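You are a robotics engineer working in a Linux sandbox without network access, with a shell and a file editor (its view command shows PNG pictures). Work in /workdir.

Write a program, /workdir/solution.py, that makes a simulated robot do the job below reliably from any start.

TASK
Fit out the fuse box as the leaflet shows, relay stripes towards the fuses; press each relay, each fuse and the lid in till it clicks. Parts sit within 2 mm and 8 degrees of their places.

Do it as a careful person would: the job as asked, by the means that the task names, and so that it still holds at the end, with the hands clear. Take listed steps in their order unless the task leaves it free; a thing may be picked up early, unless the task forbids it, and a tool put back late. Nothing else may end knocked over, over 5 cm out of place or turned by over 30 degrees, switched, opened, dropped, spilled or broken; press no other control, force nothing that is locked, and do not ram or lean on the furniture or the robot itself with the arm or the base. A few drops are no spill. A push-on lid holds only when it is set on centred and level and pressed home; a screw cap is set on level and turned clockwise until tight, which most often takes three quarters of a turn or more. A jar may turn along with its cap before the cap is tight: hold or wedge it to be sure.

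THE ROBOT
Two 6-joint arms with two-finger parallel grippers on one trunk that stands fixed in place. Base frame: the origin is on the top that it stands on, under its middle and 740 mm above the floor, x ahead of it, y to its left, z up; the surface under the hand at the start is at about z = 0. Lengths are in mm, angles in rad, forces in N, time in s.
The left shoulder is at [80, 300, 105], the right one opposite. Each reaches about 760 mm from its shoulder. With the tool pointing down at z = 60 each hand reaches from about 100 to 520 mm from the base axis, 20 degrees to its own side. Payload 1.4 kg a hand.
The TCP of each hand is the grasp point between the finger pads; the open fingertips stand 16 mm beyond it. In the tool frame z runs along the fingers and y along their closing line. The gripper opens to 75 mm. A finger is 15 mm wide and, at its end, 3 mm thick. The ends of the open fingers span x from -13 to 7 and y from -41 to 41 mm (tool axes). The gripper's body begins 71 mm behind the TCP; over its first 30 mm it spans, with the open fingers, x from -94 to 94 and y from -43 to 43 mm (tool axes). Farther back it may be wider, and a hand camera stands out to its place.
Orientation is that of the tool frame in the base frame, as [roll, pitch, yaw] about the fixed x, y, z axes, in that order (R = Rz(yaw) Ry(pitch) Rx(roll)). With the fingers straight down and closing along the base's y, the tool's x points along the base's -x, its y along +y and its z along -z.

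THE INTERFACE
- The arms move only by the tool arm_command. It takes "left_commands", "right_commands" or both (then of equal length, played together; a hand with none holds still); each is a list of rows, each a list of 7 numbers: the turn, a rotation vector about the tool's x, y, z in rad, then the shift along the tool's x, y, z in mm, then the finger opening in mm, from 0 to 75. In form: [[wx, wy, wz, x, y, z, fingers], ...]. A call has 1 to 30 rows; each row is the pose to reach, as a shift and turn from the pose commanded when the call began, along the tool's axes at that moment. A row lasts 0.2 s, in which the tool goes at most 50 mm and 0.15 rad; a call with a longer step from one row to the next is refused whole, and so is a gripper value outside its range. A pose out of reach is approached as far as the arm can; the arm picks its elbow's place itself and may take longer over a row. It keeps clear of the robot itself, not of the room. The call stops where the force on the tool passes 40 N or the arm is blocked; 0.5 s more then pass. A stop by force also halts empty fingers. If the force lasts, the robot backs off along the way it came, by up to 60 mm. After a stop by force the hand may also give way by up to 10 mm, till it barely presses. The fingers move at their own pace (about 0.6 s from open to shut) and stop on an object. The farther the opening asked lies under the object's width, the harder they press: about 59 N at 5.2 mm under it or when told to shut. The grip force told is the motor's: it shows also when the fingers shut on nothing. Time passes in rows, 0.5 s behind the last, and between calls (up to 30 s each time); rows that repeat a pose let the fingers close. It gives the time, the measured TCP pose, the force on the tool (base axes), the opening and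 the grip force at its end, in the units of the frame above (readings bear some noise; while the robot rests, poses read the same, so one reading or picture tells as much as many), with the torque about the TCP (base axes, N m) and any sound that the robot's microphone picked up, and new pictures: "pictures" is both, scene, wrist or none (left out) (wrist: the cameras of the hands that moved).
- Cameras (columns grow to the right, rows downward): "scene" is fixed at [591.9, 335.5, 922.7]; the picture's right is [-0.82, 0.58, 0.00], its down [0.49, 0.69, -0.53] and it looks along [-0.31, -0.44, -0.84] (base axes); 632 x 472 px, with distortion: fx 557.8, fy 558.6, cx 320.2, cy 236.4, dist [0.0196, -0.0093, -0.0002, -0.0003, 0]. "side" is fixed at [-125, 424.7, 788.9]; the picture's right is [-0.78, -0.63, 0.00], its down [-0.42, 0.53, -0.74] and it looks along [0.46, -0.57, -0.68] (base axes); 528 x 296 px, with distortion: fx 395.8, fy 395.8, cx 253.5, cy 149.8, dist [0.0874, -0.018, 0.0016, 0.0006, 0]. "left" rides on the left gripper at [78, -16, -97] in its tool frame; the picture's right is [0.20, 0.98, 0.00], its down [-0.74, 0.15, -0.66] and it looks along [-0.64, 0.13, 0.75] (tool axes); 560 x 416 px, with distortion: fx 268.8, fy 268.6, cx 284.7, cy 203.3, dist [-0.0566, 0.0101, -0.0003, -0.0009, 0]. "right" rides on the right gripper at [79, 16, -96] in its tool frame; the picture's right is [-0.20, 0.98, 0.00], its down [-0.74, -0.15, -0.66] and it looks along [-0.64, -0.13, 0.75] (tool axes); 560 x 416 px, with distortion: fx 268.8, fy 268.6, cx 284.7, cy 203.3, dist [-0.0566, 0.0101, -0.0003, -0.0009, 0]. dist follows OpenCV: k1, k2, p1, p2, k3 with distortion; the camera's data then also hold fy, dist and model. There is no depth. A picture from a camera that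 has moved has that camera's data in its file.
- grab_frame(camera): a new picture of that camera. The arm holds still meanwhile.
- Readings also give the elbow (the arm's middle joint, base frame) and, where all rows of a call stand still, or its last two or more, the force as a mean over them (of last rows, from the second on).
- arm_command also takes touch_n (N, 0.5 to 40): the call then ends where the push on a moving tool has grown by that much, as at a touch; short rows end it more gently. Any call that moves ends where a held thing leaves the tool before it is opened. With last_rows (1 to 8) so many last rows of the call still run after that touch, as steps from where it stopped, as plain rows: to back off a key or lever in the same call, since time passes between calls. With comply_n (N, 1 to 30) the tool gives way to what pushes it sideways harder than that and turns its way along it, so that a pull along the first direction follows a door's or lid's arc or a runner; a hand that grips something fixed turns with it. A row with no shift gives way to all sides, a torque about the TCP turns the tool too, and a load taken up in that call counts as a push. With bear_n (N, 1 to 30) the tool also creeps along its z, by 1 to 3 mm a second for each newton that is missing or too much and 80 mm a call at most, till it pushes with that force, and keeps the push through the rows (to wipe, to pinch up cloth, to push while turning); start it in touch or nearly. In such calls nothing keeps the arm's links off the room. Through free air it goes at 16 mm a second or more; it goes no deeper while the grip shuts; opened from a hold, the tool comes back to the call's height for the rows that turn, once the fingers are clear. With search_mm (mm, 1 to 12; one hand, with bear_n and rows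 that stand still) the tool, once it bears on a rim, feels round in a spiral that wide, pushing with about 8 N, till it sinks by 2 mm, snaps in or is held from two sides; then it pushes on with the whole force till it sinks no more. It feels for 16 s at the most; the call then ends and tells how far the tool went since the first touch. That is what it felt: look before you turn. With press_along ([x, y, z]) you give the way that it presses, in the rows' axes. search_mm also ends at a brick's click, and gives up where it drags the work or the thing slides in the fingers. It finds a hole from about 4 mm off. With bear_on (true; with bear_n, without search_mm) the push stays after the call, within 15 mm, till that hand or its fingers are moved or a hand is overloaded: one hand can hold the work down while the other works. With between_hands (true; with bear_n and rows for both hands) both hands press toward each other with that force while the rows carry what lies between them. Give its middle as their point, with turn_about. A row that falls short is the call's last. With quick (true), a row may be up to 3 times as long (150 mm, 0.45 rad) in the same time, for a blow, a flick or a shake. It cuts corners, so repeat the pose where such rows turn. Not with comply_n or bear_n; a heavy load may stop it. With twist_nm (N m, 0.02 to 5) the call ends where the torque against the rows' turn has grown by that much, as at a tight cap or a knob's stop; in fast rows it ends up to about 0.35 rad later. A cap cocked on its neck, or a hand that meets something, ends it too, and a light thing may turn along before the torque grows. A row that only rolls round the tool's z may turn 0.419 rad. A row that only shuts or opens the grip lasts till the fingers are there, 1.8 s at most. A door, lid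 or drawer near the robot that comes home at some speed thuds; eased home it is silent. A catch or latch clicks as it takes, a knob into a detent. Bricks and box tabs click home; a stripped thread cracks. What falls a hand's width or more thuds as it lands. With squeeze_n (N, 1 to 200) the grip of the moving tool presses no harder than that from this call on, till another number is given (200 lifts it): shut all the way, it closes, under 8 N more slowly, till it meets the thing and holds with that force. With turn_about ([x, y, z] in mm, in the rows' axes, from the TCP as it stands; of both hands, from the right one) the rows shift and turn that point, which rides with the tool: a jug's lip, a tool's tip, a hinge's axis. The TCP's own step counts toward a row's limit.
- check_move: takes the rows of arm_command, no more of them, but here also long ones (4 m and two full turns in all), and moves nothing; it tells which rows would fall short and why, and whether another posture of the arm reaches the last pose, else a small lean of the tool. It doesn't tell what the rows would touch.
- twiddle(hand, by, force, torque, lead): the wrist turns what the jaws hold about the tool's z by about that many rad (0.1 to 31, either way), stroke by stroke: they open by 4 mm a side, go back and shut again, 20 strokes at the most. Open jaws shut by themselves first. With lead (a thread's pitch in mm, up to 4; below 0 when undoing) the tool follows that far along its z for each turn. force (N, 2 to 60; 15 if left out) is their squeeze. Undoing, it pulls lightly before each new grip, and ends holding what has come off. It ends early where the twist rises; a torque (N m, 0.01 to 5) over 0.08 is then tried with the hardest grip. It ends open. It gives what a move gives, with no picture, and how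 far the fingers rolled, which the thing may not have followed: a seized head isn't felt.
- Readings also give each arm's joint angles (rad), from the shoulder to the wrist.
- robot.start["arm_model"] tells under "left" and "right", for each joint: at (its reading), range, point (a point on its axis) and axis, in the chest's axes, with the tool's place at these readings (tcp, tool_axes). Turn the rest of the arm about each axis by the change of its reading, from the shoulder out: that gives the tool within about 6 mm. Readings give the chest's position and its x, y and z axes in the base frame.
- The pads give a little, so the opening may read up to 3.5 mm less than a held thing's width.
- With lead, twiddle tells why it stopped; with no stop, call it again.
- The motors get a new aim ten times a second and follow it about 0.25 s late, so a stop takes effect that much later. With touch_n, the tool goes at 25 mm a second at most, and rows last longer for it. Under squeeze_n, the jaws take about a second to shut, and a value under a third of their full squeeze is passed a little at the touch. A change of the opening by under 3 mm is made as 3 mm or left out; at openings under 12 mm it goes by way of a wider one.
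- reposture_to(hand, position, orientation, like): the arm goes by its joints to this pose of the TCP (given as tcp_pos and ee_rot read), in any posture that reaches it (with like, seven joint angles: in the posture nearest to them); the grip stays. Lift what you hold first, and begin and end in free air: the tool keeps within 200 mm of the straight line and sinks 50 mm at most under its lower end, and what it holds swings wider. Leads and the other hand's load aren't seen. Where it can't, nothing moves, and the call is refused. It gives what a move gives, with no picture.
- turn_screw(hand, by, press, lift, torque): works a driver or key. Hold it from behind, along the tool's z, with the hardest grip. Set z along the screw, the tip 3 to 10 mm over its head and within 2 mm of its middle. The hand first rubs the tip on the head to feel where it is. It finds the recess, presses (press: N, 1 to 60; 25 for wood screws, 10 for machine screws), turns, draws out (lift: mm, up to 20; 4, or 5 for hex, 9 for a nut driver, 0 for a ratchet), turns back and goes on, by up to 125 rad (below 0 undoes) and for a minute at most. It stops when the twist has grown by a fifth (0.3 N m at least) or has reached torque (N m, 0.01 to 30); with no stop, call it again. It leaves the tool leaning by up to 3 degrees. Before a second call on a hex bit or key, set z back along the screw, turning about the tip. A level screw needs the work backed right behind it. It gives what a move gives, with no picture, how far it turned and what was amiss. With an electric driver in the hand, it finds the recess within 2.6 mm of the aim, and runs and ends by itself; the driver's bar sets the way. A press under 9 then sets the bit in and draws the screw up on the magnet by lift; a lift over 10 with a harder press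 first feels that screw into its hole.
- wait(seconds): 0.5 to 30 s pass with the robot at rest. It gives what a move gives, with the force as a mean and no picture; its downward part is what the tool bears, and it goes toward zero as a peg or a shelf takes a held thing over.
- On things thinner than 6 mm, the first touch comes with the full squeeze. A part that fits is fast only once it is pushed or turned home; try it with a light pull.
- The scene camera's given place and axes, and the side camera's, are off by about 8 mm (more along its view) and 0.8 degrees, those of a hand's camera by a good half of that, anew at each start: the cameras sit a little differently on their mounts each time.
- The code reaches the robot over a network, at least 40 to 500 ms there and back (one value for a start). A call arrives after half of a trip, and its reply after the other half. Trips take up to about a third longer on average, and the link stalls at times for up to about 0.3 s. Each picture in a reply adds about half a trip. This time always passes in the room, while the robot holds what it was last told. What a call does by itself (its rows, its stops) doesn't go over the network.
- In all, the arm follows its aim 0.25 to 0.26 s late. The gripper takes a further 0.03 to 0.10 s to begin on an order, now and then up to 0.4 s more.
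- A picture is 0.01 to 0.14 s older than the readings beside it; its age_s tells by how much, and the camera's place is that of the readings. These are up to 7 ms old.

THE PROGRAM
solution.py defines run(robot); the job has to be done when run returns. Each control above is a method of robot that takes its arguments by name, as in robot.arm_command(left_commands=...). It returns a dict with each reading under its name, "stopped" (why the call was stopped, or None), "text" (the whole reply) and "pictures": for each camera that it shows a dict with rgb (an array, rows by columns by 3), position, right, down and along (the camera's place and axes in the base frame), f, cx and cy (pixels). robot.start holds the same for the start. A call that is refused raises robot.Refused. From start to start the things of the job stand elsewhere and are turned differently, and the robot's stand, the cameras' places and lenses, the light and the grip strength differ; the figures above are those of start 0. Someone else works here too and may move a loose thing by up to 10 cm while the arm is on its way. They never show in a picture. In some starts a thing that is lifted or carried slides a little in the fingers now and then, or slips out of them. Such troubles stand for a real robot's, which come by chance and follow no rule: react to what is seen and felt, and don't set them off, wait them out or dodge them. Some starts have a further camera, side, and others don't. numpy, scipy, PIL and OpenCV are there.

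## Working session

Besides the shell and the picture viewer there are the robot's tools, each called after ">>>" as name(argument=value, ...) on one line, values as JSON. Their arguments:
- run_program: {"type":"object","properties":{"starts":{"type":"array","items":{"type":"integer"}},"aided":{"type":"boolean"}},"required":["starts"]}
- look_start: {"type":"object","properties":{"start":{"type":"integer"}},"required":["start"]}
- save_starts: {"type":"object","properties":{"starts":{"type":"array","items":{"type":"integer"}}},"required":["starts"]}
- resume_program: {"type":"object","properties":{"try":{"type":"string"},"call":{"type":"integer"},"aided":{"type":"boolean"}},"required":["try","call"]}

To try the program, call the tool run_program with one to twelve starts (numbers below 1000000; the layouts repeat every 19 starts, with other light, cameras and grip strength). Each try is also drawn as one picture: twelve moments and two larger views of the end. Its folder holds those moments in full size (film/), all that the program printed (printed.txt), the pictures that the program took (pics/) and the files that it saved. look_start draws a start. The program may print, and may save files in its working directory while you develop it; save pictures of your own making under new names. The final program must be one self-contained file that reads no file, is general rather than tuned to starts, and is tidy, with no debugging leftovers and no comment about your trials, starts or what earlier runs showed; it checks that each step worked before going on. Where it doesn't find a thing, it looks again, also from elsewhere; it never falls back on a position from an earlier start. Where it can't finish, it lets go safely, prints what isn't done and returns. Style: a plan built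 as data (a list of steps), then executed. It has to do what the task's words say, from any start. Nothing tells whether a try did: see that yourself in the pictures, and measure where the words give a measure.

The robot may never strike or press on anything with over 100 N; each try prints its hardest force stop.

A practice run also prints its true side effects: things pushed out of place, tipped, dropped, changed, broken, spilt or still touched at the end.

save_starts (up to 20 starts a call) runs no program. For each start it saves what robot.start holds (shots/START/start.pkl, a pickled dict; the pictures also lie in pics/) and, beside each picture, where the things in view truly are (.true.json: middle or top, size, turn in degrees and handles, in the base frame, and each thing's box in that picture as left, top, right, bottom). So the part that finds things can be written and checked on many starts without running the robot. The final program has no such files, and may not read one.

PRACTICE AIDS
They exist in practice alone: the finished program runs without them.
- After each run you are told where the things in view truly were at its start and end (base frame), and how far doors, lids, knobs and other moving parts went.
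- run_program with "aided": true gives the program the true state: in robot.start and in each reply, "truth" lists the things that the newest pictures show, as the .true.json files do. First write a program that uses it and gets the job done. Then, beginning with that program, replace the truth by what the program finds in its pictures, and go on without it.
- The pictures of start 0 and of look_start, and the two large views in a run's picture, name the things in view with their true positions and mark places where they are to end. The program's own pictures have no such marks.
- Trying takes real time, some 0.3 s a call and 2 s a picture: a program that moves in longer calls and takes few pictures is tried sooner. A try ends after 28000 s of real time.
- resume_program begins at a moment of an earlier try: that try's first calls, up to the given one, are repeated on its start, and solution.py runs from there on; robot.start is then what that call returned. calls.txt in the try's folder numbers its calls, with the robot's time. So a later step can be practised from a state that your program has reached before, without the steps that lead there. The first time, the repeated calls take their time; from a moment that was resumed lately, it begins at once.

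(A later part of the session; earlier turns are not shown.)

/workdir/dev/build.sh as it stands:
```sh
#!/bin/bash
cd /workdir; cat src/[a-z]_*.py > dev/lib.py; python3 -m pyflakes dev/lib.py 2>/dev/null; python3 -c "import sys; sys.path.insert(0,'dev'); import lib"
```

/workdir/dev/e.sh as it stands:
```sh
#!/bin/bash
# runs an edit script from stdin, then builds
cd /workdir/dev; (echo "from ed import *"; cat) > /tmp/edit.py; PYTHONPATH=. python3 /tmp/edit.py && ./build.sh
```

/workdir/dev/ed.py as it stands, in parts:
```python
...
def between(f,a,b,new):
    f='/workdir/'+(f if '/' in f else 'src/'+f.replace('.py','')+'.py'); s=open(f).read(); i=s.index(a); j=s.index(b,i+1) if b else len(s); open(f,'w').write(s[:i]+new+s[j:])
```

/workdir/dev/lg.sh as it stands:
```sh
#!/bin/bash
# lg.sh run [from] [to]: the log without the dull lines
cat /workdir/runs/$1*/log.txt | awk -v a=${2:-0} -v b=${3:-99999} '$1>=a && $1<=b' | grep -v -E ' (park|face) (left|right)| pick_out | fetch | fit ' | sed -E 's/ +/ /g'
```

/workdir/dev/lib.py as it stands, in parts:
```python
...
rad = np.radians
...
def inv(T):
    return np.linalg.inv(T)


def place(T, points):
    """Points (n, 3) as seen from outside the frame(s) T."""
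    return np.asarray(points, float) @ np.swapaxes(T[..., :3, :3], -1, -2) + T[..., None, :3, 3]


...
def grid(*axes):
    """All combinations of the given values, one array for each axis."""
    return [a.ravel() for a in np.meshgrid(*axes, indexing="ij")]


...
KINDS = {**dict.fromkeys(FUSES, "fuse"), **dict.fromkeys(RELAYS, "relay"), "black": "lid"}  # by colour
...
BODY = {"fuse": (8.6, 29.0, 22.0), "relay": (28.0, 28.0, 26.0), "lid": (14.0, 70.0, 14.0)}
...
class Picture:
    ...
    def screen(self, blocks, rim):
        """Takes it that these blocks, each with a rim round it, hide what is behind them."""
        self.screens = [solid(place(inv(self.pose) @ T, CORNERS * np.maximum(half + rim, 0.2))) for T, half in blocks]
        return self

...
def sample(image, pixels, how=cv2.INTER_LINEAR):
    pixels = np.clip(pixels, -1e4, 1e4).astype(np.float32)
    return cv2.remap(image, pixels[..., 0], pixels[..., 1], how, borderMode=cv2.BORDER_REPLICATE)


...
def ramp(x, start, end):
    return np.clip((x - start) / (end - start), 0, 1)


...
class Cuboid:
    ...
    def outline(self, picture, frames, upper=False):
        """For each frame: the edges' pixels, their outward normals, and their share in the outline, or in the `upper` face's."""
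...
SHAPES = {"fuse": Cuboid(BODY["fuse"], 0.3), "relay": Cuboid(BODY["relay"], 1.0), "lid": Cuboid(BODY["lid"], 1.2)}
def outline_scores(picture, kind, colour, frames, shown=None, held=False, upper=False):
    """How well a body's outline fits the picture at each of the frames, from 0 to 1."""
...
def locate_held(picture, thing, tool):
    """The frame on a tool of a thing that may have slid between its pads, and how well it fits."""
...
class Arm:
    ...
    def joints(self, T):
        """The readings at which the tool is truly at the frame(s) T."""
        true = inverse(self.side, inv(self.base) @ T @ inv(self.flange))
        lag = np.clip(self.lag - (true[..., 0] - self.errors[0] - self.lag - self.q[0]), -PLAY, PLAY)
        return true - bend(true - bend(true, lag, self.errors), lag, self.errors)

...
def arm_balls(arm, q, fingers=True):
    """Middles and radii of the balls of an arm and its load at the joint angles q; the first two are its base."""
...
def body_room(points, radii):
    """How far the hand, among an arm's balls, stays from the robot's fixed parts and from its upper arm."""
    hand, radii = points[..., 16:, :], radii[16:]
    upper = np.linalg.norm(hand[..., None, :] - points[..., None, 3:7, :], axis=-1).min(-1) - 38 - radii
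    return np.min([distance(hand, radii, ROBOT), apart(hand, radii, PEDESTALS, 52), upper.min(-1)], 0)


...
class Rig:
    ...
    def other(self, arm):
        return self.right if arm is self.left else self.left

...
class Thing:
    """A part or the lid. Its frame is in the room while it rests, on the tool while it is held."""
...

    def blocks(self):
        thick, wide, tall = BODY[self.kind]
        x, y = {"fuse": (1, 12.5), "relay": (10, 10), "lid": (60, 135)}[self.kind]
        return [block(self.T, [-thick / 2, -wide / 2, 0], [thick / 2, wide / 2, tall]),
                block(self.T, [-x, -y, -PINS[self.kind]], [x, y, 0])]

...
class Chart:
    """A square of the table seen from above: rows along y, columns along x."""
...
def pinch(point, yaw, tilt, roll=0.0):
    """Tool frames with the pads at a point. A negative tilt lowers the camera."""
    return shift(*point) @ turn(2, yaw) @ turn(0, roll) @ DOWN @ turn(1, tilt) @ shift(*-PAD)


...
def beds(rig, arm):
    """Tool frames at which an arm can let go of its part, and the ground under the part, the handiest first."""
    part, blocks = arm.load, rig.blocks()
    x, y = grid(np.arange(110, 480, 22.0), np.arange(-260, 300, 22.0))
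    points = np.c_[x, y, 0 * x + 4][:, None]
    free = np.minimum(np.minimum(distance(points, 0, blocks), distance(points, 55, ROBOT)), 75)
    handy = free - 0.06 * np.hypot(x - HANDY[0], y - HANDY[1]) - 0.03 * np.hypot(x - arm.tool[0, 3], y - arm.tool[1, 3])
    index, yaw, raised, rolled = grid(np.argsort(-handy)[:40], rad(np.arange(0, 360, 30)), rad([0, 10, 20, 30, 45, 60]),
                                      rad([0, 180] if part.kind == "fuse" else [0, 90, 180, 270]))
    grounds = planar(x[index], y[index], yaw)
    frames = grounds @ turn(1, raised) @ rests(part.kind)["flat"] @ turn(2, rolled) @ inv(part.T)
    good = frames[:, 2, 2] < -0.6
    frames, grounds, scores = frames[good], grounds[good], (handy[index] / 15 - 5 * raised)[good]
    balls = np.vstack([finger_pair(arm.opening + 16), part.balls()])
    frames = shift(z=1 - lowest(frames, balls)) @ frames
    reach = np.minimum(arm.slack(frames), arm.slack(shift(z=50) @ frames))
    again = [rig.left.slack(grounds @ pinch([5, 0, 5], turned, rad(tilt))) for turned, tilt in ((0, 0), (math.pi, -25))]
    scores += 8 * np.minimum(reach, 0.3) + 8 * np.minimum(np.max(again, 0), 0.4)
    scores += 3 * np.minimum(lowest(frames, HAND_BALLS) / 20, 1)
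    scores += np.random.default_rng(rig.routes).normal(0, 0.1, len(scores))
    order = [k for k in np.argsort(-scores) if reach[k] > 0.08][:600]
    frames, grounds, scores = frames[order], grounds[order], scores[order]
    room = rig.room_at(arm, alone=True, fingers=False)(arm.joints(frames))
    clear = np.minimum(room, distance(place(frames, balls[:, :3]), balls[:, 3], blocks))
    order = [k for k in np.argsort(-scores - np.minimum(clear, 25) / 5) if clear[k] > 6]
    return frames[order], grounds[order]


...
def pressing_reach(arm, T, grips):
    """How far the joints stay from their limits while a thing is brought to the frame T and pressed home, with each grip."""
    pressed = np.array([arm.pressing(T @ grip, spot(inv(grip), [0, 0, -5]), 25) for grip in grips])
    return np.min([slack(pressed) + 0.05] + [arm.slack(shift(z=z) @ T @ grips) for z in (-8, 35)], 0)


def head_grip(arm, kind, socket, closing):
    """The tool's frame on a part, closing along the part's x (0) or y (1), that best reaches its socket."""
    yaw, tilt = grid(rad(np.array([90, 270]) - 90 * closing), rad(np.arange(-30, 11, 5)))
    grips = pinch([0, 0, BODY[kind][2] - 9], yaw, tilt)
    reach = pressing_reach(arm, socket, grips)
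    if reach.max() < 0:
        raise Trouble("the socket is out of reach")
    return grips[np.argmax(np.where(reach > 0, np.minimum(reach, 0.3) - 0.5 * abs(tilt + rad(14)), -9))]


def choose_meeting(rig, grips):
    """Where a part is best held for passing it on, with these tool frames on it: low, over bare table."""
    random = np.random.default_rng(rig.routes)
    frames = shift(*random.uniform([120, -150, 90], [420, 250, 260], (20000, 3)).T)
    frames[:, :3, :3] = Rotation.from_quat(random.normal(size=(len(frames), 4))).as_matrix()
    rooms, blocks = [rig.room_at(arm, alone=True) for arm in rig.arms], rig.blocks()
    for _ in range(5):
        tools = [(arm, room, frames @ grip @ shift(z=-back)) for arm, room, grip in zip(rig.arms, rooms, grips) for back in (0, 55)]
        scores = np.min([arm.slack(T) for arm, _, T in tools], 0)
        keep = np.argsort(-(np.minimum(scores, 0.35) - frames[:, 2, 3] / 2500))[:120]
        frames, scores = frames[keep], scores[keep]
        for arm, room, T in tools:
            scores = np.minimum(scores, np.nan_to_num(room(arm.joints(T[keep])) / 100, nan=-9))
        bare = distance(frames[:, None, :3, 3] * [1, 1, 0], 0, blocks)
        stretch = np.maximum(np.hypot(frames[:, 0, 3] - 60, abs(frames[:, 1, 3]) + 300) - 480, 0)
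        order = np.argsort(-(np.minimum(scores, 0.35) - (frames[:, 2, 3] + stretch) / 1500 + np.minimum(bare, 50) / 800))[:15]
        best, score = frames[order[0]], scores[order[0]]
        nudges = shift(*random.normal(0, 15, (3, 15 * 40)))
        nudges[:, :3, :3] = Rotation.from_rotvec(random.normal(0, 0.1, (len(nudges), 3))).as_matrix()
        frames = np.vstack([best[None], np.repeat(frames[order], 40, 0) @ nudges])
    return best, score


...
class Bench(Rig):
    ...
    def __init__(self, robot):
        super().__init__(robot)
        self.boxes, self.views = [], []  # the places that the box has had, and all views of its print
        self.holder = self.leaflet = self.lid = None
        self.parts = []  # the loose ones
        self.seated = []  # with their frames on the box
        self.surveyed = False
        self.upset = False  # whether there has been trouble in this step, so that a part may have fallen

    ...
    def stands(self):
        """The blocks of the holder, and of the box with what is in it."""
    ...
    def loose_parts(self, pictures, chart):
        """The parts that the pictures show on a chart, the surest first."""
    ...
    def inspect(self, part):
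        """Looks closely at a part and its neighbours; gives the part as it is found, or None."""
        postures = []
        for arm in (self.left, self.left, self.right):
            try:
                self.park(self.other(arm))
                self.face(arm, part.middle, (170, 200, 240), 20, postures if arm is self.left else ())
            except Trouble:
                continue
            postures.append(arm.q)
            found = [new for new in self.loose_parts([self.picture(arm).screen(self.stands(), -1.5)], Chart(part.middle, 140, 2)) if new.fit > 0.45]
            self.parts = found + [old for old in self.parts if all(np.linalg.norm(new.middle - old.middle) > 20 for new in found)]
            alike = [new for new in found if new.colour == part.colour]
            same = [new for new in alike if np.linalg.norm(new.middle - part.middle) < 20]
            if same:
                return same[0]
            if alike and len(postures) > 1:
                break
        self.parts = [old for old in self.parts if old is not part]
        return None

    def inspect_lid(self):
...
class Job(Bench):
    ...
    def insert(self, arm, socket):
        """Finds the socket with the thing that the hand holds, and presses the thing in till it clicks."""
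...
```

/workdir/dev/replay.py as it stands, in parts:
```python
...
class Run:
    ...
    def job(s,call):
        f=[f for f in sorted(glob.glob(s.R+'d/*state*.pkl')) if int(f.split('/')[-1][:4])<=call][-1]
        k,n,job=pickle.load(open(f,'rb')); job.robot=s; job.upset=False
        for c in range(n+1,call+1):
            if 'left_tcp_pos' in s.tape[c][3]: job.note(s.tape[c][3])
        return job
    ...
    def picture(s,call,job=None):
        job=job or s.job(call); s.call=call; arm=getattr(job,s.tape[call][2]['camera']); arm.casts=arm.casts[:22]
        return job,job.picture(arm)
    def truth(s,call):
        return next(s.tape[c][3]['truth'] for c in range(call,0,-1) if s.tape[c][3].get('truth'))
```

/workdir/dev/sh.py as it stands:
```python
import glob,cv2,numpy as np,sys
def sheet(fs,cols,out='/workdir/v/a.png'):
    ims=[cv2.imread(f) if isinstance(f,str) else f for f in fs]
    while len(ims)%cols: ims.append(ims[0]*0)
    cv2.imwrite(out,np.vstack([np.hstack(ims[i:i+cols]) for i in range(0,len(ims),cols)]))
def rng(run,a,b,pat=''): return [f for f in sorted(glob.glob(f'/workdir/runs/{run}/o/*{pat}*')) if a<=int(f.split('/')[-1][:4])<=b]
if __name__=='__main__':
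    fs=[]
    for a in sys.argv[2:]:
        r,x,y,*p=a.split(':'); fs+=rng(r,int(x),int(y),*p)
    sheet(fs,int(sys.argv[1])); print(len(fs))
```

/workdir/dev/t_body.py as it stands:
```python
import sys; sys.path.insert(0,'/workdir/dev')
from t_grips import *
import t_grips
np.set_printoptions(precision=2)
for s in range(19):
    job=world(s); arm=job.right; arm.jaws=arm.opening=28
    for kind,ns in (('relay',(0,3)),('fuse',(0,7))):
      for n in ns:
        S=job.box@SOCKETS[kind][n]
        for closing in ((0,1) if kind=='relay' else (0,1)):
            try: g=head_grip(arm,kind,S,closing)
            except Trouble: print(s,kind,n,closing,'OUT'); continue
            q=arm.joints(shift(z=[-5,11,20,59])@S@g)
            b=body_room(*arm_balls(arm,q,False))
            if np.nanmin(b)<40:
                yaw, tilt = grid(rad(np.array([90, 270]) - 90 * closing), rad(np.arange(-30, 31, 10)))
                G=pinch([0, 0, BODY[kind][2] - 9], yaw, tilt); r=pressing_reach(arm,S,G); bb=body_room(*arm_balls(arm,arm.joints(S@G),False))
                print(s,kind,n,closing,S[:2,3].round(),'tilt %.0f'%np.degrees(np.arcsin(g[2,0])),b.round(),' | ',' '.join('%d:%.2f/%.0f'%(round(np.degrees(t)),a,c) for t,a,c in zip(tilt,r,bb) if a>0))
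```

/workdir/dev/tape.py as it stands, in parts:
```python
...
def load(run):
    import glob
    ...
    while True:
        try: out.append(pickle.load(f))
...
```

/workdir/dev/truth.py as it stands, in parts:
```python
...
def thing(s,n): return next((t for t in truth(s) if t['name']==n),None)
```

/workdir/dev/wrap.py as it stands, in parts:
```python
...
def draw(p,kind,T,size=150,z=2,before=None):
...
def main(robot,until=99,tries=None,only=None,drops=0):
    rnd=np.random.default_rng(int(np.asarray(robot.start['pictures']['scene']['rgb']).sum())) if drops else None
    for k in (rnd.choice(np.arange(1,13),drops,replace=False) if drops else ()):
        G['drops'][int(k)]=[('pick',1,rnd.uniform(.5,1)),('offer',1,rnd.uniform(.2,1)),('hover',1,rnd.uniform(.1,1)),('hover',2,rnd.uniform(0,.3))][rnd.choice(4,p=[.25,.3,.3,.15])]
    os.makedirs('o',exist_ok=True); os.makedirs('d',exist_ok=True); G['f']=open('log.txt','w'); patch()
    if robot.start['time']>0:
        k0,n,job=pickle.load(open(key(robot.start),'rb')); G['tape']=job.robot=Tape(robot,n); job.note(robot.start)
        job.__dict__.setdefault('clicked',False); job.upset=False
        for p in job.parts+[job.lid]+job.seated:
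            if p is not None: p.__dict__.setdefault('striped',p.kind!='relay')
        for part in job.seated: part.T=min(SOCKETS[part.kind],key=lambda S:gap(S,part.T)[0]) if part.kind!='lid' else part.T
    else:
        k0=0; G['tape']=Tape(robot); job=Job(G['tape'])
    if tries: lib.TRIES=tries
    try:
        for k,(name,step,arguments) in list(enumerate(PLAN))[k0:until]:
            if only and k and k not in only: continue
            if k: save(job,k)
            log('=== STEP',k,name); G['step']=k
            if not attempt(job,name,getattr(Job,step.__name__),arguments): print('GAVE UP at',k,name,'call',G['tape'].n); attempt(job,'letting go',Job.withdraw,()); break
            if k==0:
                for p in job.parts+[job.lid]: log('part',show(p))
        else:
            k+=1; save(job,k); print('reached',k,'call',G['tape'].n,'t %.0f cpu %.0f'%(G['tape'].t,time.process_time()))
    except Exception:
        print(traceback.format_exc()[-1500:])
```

View /workdir/v/a.png

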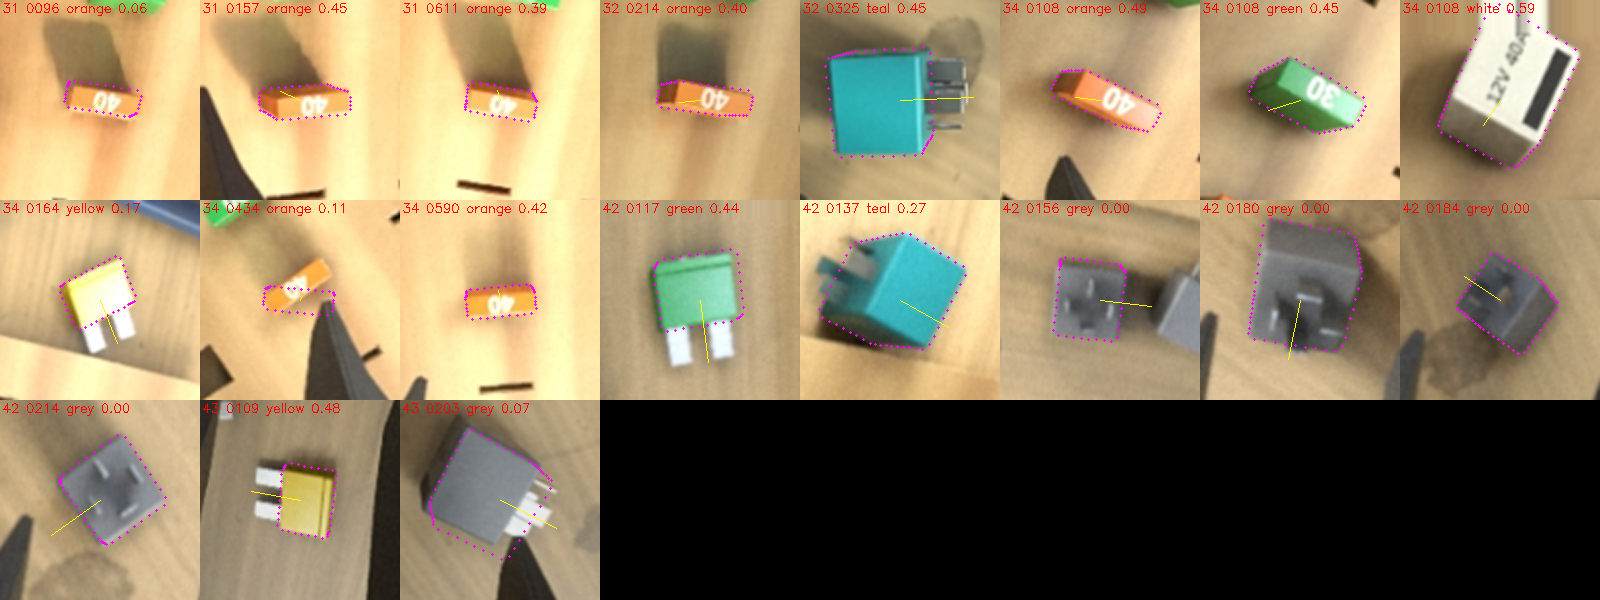

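```bash
cd /workdir; dev/e.sh <<'E'
sub('i_bench','''            found = [new for new in self.loose_parts([self.picture(arm).screen(self.stands(), -1.5)], Chart(part.middle, 140, 2)) if new.fit > 0.45]
''','''            found = self.loose_parts([self.picture(arm).screen(self.stands(), -1.5)], Chart(part.middle, 140, 2))
            found = [new for new in found if new.fit > 0.45 or len(postures) > 1 and new.agrees(part)]
''')
sub('i_bench','''        self.parts = [old for old in self.parts if old is not part]
        return None''','''        self.parts = [old for old in self.parts if old is not part]
        self.lost.append(part)
        return None''')
sub('i_bench','''        self.seated = []  # with''','''        self.lost = []  # those that weren't seen again, and may yet be there
        self.seated = []  # with''')
sub('g_scene','''    def blocks(self):
        thick''','''    def agrees(self, other):
        """Whether another look has found the same thing at the same place, its head the same way."""
        near = np.linalg.norm(self.middle - other.middle) < 10
        return self.colour == other.colour and near and self.T[:3, 2] @ other.T[:3, 2] > 0.95

    def blocks(self):
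        thick''')
sub('h_plan','''    part, blocks = arm.load, rig.blocks()
''','''    part, blocks = arm.load, rig.blocks() + [lost.blocks()[0] for lost in rig.lost]
''')
sub('h_plan','''    index, yaw, raised, rolled = grid(np.argsort(-handy)[:40], rad(np.arange(0, 360, 30)), rad([0, 10, 20, 30, 45, 60]),
''','''    index, yaw, raised, rolled = grid(np.argsort(-handy)[:40], rad(np.arange(0, 360, 30)), rad([-60, -30, -20, -10, 0, 10, 20, 30, 45, 60]),
''')
sub('h_plan','''    good = frames[:, 2, 2] < -0.6
    frames, grounds, scores = frames[good], grounds[good], (handy[index] / 15 - 5 * raised)[good]''','''    good = (frames[:, 2, 2] < -0.6) & ((abs(frames[:, 2, 1]) < 0.3) | (part.kind == "fuse"))
    frames, grounds, scores = frames[good], grounds[good], (handy[index] / 15 - 5 * abs(raised) - (raised < 0))[good]''')
between('h_plan','''def head_grip(''','''def choose_meeting(''','''def head_grip(arm, kind, socket, closing):
    """The tool's frame on a part, closing along the part's x (0) or y (1), that best reaches its socket."""
    yaw, tilt = grid(rad(np.array([90, 270]) - 90 * closing), rad(np.arange(-30, 21, 5)))
    grips = pinch([0, 0, BODY[kind][2] - 9], yaw, tilt)
    room = body_room(*arm_balls(arm, arm.joints(socket @ grips), False))
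    ease = np.fmin(pressing_reach(arm, socket, grips), (room + 30) / 150)
    return grips[np.argmax(np.where(ease > 0.03, np.minimum(ease, 0.3) - 0.5 * abs(tilt + rad(14)), ease - 1))]


''')
sub('dev/wrap.py','''job.upset=False
''','''job.upset=False; job.__dict__.setdefault('lost',[])
''')
sub('dev/replay.py','''job.upset=False''','''job.upset=False; job.__dict__.setdefault('lost',[])''')
E
python3 dev/t_body.py | cut -c1-70; python3 dev/sh.py 6 034_start39:200:430:held ; ls runs/034_start39/o | awk -F_ '$1>=200 && $1<=430' | wc -l
```

```text
0 fuse 7 0 [ 283. -298.] tilt -15 [27. 25. 25. 26.]  |  -30:0.49/17 -2
5 relay 0 0 [ 170. -293.] tilt 15 [-23. -19. -22. -19.]  |  -30:0.23/-
5 relay 0 1 [ 170. -293.] tilt -15 [9. 3. 1. 2.]  |  -20:0.04/7 -10:0.
5 fuse 0 0 [ 224. -317.] tilt -0 [-1. -1. -0. -0.]  |  -30:0.39/-30 -2
6 relay 0 1 [128. -74.] tilt -15 [32. 32. 32. 32.]  |  -30:0.39/36 -20
6 fuse 0 0 [ 123. -132.] tilt -15 [12. 10. 10. 10.]  |  -30:0.46/12 -2
7 relay 0 1 [ 182. -140.] tilt -15 [35. 34. 35. 34.]  |  -30:0.52/37 -
7 fuse 0 1 [ 185. -199.] tilt -0 [-0. -1.  0. -0.]  |  -30:0.41/-17 -2
8 relay 3 0 [ 175. -126.] tilt -15 [28. 27. 27. 27.]  |  -30:0.51/25 -
8 fuse 7 1 [167. -68.] tilt -10 [16. 16. 16. 16.]  |  -20:0.08/76 -10:
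10 fuse 7 0 [ 283. -248.] tilt -15 [33. 31. 32. 32.]  |  -30:0.51/23 -
12 relay 3 1 [ 208. -224.] tilt -0 [ 0. -0.  1.  1.]  |  -30:0.41/-24 
12 fuse 7 1 [ 176. -174.] tilt -15 [6. 4. 4. 3.]  |  30:0.20/-10 -30:0
14 fuse 0 1 [ 237. -207.] tilt -10 [13. 13. 14. 14.]  |  -30:0.45/3 -2
15 relay 0 1 [192. -58.] tilt -15 [28. 28. 28. 28.]  |  -30:0.39/3 -20
15 fuse 0 0 [ 170. -114.] tilt -15 [33. 31. 31. 32.]  |  -30:0.51/29 -
44
47
```

View /workdir/v/a.png

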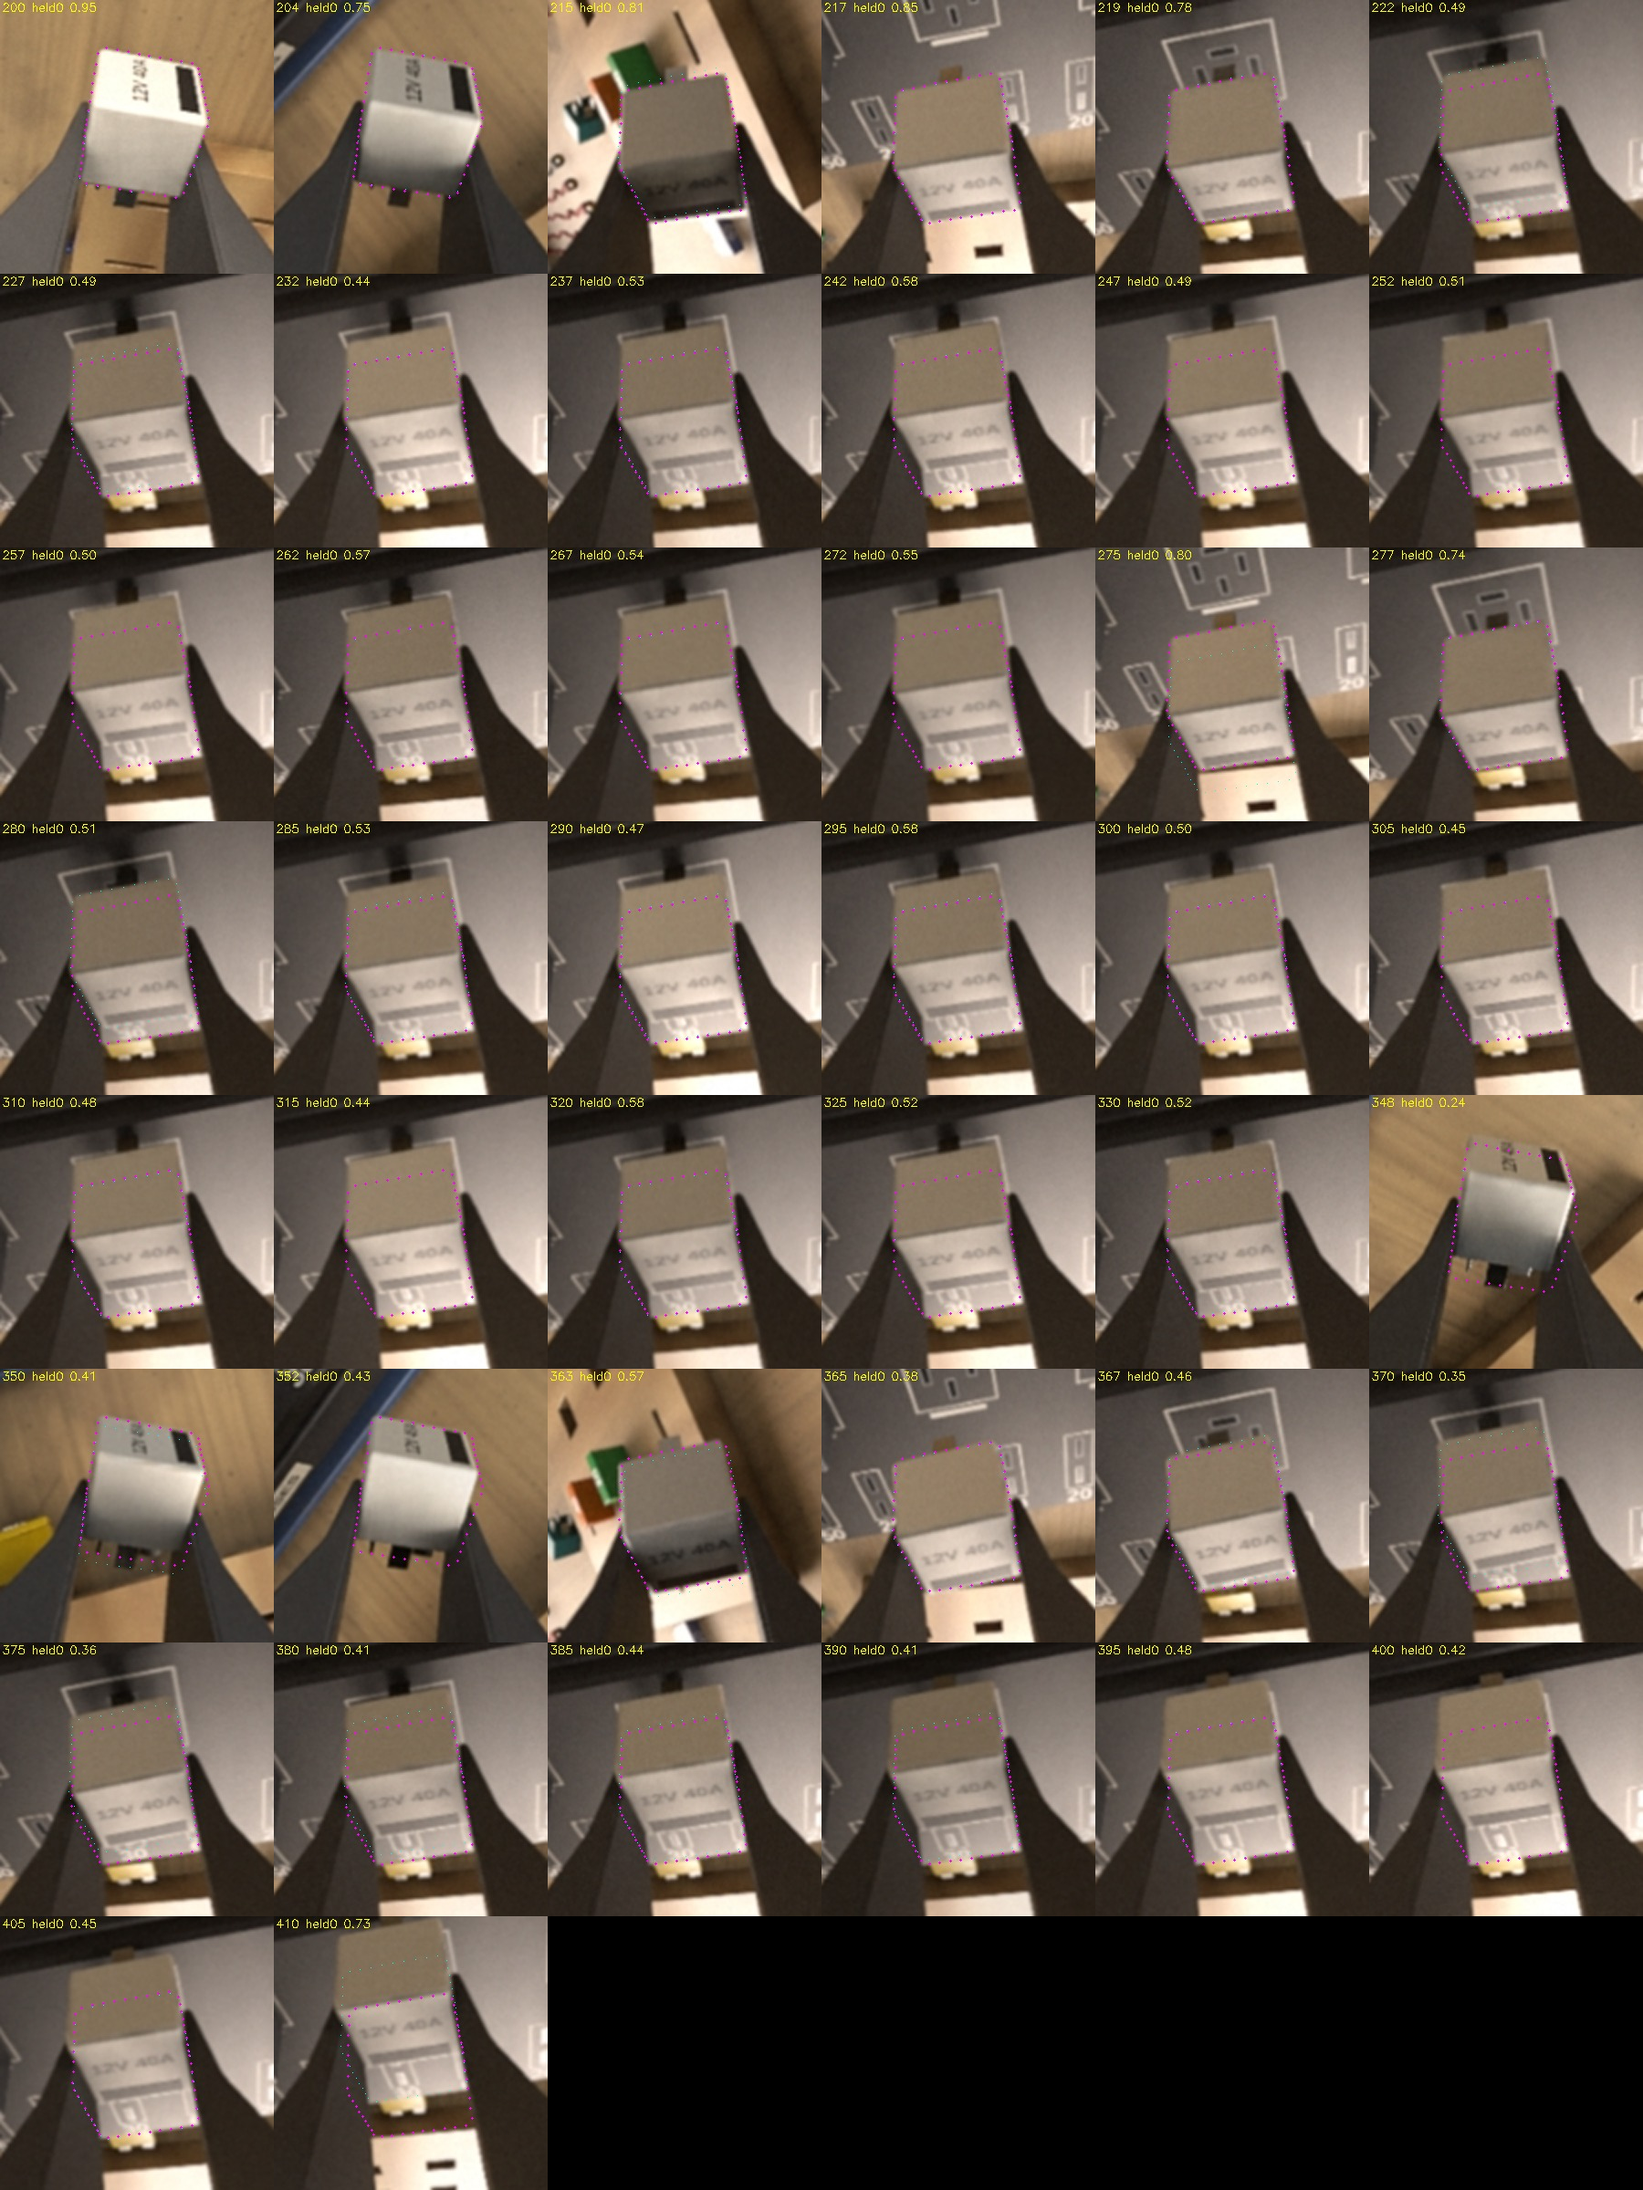

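```bash
cd /workdir; dev/lg.sh 034_start39 331 371 | cut -c1-200 | grep -v " at \["; dev/lg.sh 034_start39 331 371 | grep held | cut -c1-200; cat dev/t_held.py | head -50; python3 - <<'E'
import sys; sys.path.insert(0,'/workdir/dev')
from replay import *
r=Run('034_start39')
for c in (338,341,344,348,352,357,363,367,410):
    print(c,[(t['centre'],t['tilt'],t['yaw']) for t in r.truth(c) if 'white' in t['name']])
E
```

```text
 331 706.6 TROUBLE the white relay doesn't go in
 331 706.6 recover
 331 706.6 lay_down right
 335 714.6 inspect <white [251.6 -15.7 14. ] z[-1. -0. 0.] fit1.00>
 340 723.5 -> <white [243.5 -22.7 14. ] z[-0.9 -0.4 -0. ] fit0.82>
 340 723.5 -> <white [243.5 -22.7 14. ] z[-0.9 -0.4 -0. ] fit0.82>
 341 726.9 pick <white [243.5 -22.7 14. ] z[-0.9 -0.4 -0. ] fit0.82> <grip left w28 o42 ready1 s6.7>
 343 729.0 follow moved [ 1.3 0. -0. -0. 0.6 -1.9] <white [245.2 -21.7 14. ] z[-0.9 -0.4 -0. ] fit0.82> true white relay [250. -20. 14.]
 345 737.0 shut left <white [245.2 -21.7 14. ] z[-0.9 -0.4 -0. ] fit0.82> [ 18.9 -88.5 18.9 257. -16.4 14. ] 28.00
 348 740.0 hand_over [ 0. 0. 0. -31. 30. 0.]
 348 740.0 offer [ 0. 0. 0. -31. 30. 0.]
 356 754.1 offered moved [ 0. -0. 0. 7.1 0.2 -2. ] share 0.51 [-0. -0. 0. -0.1 -0.2 0.3]
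 356 754.1 -> ([119.3 119.3 -15.7 0. 3.6 28.5] [ 73. -4. -116.4 276.8 -10.3 75.1])
 357 758.7 shut right <white [ 7.9 0.1 10.6] z[ 1. -0. -0.] fit1.00> [ 73. -4. -116.4 276.8 -10.3 75.1] 28.00
 363 766.1 insert right [ 0. 0. 0. -31. 30. 0.]
 363 766.1 hover right [ 0. 0. 0. -31. 30. 0.]
 367 774.2 -> [ 0. -0.3 -174.5 390.4 -151.3 61.2]
 367 774.2 peck right [ 0. -0.3 -174.5 390.4 -151.3 61.2] [2.2 2.2]
 370 780.5 felt [1.4 2.2 0. ] mouth moved [ 0.6 -0.1 0.7]
 370 780.5 peck right [ 0. -0.2 -174.3 389.7 -151.2 62. ] [0. 0.]
 348 740.0 held white moved [-0. -0. -0. 0.1 0.1 0.1] share 0.24 at [245.2 -21. 67. ] true white relay [249. -20. 60.]
 350 743.4 held white moved [-0. 0. 0. 2. 0. 1.3] share 0.41 at [357.7 17.9 78.6] true white relay [358. 18. 71.]
 352 746.2 held white moved [-0. 0. -0. 0. 0.1 0. ] share 0.43 at [266.9 -10.8 87.9] true white relay [271. -12. 80.]
 363 766.1 held white moved [ 0. 0. -0. 1.3 -0.5 0.9] share 0.57 at [267.6 -14.8 81.3] true white relay [271. -12. 80.]
 365 770.0 held white moved [ 0. -0. -0. 0.2 0.2 0.1] share 0.38 at [ 389.4 -152.3 121.6] true white relay [ 389. -152. 117.]
 367 774.2 held white moved [ 0. -0. 0. -1.3 -0.2 -0.9] share 0.46 at [ 390.9 -151.2 81.5] true white relay [ 391. -152. 76.]
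 370 780.5 held white moved [-0. -0. -0. -3.5 0.1 -2.5] share 0.35 at [ 388.1 -150.8 78.2] true white relay [ 389. -156. 69.]
import sys,pickle,glob; sys.path.insert(0,'/workdir/dev')
from lib import *
import lib,wrap,sh
np.set_printoptions(precision=1,suppress=True,linewidth=200)
ims=[]; S=[]
for run in sorted(sum([glob.glob(f'/workdir/runs/{r}*') for r in sys.argv[1].split(',')],[])):
    import re
    shuts=[int(l.split()[0]) for l in open(run+'/log.txt') if re.search(r' shut (left|right)',l)]
    last=None;k0=None;prev=None
    for fn in sorted(glob.glob(run+'/d/*held*')):
        n=int(fn.split('/')[-1][:4]); p,colour,T,tool=pickle.load(open(fn,'rb'))
        k=max([s for s in shuts if s<n],default=-1)
        if k!=k0: k0=k; th=Thing(colour,T); T0=T; cnt=0
        else:
            # follow relabelling turns
            q=np.argmin([gap(th.T@turn(2,j*math.pi/2),T)[1] for j in range(4)]); th.T=th.T@turn(2,q*math.pi/2); T0=T0@turn(2,q*math.pi/2)
        cnt+=1
        if cnt>6: continue
        A,s=B,s2=locate_held(p,th,tool)
        S.append((colour,p.hand,s,s2,*(A[:3,3]-T0[:3,3]),*(B[:3,3]-T0[:3,3])))
        if s<0.4 or np.linalg.norm((B-A)[:3,3])>1.5 or np.linalg.norm((A-T0)[:3,3])>2.8:
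            print(run[-6:],n,colour,p.hand,cnt,'%.2f %.2f'%(s,s2),A[:3,3]-T0[:3,3],B[:3,3]-T0[:3,3])
            im=wrap.draw(p,th.kind,tool@A,before=tool@T0); cv2.putText(im,'%s %d %.2f'%(run[-1],n,s),(2,12),0,.42,(255,255,0),1); ims.append(im[...,::-1])
        if s>0.35: th.T=A
for c in KINDS:
    for h in('left','right'):
        a=np.array([s[2:] for s in S if s[:2]==(c,h)])
        if len(a): print(c,h,len(a),'share min %.2f med %.2f'%(a[:,0].min(),np.median(a[:,0])),'mean',a[:,2:5].mean(0),'sd',a[:,2:5].std(0))
if ims: sh.sheet(ims[:24],6)
338 [([250.0, -20.0, 14.0], 90, 98.0)]
341 [([250.0, -20.0, 14.0], 90, 98.0)]
344 [([250.0, -20.0, 14.0], 90, 98.0)]
348 [([249.0, -20.0, 60.0], 97, -151.0)]
352 [([271.0, -12.0, 80.0], 65, 75.0)]
357 [([271.0, -12.0, 81.0], 65, 75.0)]
363 [([271.0, -12.0, 80.0], 63, 72.0)]
367 [([391.0, -152.0, 76.0], 4, 5.0)]
410 [([391.0, -169.0, 69.0], 1, 6.0)]
```

```bash
cd /workdir; cp dev/lib.py dev/lib_old.py; dev/e.sh <<'E'
between('c_thing','''    def outline(self''','''        local = place(seen, self.points)''','''    def outline(self, picture, frames, edges="outline"):
        """For each frame: the edges' pixels, their outward normals, and their share in the picture.

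        The `edges` are those of the "outline", those of the "upper" face, or the "creases" between faces.
        """
        seen = inv(picture.pose) @ frames
        eyes = inv(seen)[..., None, :3, 3] - self.middle
        facing = (self.signs * eyes > self.half - self.rounding).sum(-1)
        up = np.round(frames[..., 2:3, :3]) * (edges == "upper")
        chosen = (self.signs * up).sum(-1) > 0 if edges == "upper" else facing == 1 + (edges == "creases")
''')
sub('c_thing','''normals, rim * np''','''normals, chosen * np''')
sub('c_thing','''held=False, upper=False):''','''held=False, edges="outline"):''')
sub('c_thing','''outline(picture, frames, upper)''','''outline(picture, frames, edges)''')
sub('c_thing','''frames, upper=True)''','''frames, edges="upper")''')
sub('c_thing','''FIXED = 1e-4''','''def crease_scores(picture, kind, frames, shown):
    """How clearly the picture shows a body's creases at each of the frames, from 0 to 1."""
    at, normals, shares = SHAPES[kind].outline(picture, frames, "creases")
    inner, outer = (sample(picture.tones, at + step * normals)[..., 2] for step in (-4, 2))
    return (ramp(abs(inner - outer), 0.05, 0.4) * shares * shown).sum(-1) / np.maximum((shares * shown).sum(-1), 8)


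FIXED = 1e-4''')
sub('c_thing','''    T = frames[(outline_scores(picture, thing.kind, colour, frames, shown, True) - costs).argmax()]
''','''    scores = outline_scores(picture, thing.kind, colour, frames, shown, True) + 0.25 * crease_scores(picture, thing.kind, frames, shown)
    T = frames[(scores - costs).argmax()]
''')
E
cat > dev/t_held2.py <<'E'
import sys,pickle,glob; sys.path.insert(0,'/workdir/dev')
from lib import *
import lib,lib_old,wrap,sh
from multiprocessing import Pool
np.set_printoptions(precision=1,suppress=True,linewidth=200)
def one(fn):
    p,colour,T,tool=pickle.load(open(fn,'rb'))
    A,s=locate_held(p,Thing(colour,T),tool); B,s2=lib_old.locate_held(p,lib_old.Thing(colour,T),tool)
    d=np.linalg.norm((A-B)[:3,3]); im=None; moved=np.linalg.norm((A-T)[:3,3])
    if d>1 or moved>2.5:
        im=wrap.draw(p,KINDS[colour],tool@A,before=tool@B); cv2.putText(im,'%s %s %.2f|%.2f m%.1f|%.1f'%(fn.split('/')[-3][-2:],fn.split('/')[-1][:4],s,s2,moved,np.linalg.norm((B-T)[:3,3])),(2,12),0,.5,(255,255,0),1); im=im[...,::-1]
    return fn,d,im,moved
fs=sorted(sum([glob.glob(f'/workdir/runs/{r}*/d/*held*') for r in sys.argv[1].split(',')],[]))
R=Pool(2).map(one,fs,20); D=[r for r in R if r[1]>1]; print(len(R),len(D),collections.Counter(r[0].split('/')[-3] for r in D))
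D=[r for r in D if 'start39' not in r[0]]+[r for r in D if 'start39' in r[0]][::5]
sh.sheet([r[2] for r in D][:36],6,'/workdir/v/a.png')
M=[r for r in R if r[1]<=1 and r[3]>2.5]; print(len(M)); sh.sheet([r[2] for r in M][:36],6,'/workdir/v/b.png')
E
time python3 dev/t_held2.py 033,034
```

```text
1454 16 Counter({'034_start39': 4, '034_start43': 4, '033_start37': 2, '033_start30': 1, '033_start31': 1, '033_start32': 1, '033_start33': 1, '034_start44': 1, '034_start45': 1})
22
real	1m10.791s
user	2m12.727s
sys	0m5.127s
```

View /workdir/v/a.png

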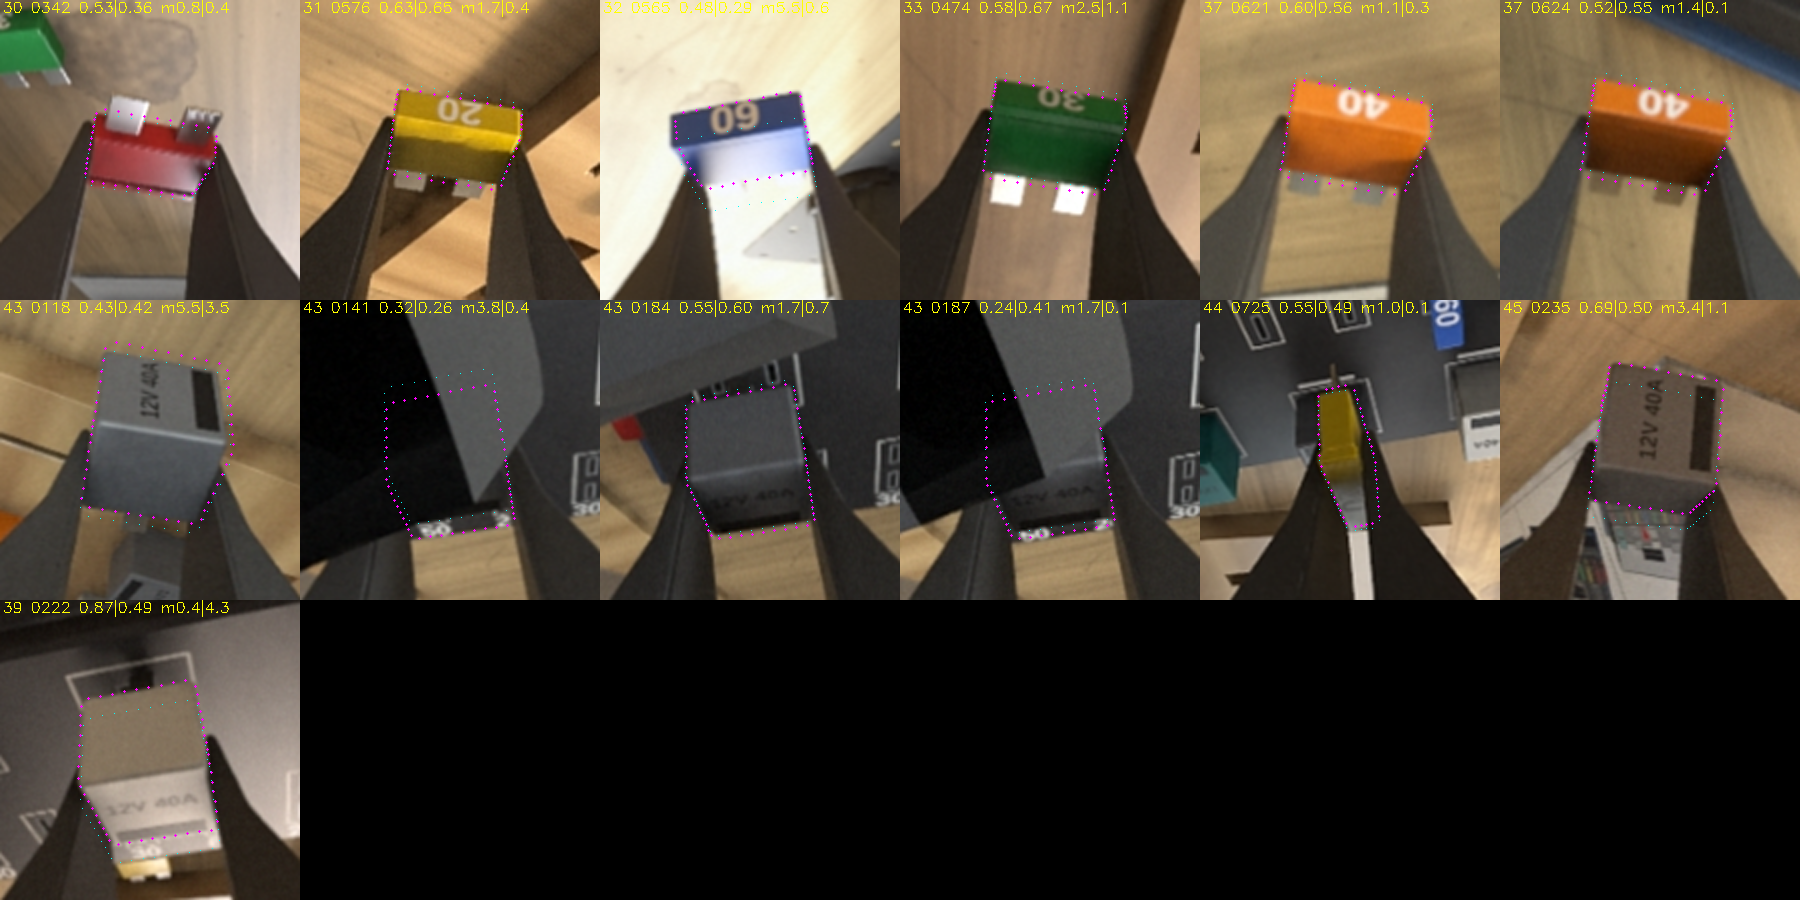

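```bash
cd /workdir; dev/e.sh <<'E'
sub('c_thing','''    scores = outline_scores(picture, thing.kind, colour, frames, shown, True) + 0.25 * crease_scores(picture, thing.kind, frames, shown)
    T = frames[(scores - costs).argmax()]
''','''    costs -= 0.25 * cv2.dilate(crease_scores(picture, thing.kind, frames, shown)[None], np.ones((1, 7)))[0]
    T = frames[(outline_scores(picture, thing.kind, colour, frames, shown, True) - costs).argmax()]
''')
E
sed -i 's/\[::5\]/[::2]/' dev/t_held2.py; python3 dev/t_held2.py 033,034; python3 -c "
import cv2,numpy as np
a=cv2.imread('v/a.png');b=cv2.imread('v/b.png');w=max(a.shape[1],b.shape[1]);p=lambda x:np.pad(x,((0,0),(0,w-x.shape[1]),(0,0)))
cv2.imwrite('v/a.png',cv2.resize(np.vstack([p(a),p(b)]),None,fx=.8,fy=.8,interpolation=cv2.INTER_AREA))"
```

```text
1454 12 Counter({'034_start39': 4, '033_start32': 2, '034_start43': 2, '034_start45': 2, '033_start29': 1, '033_start37': 1})
22
```

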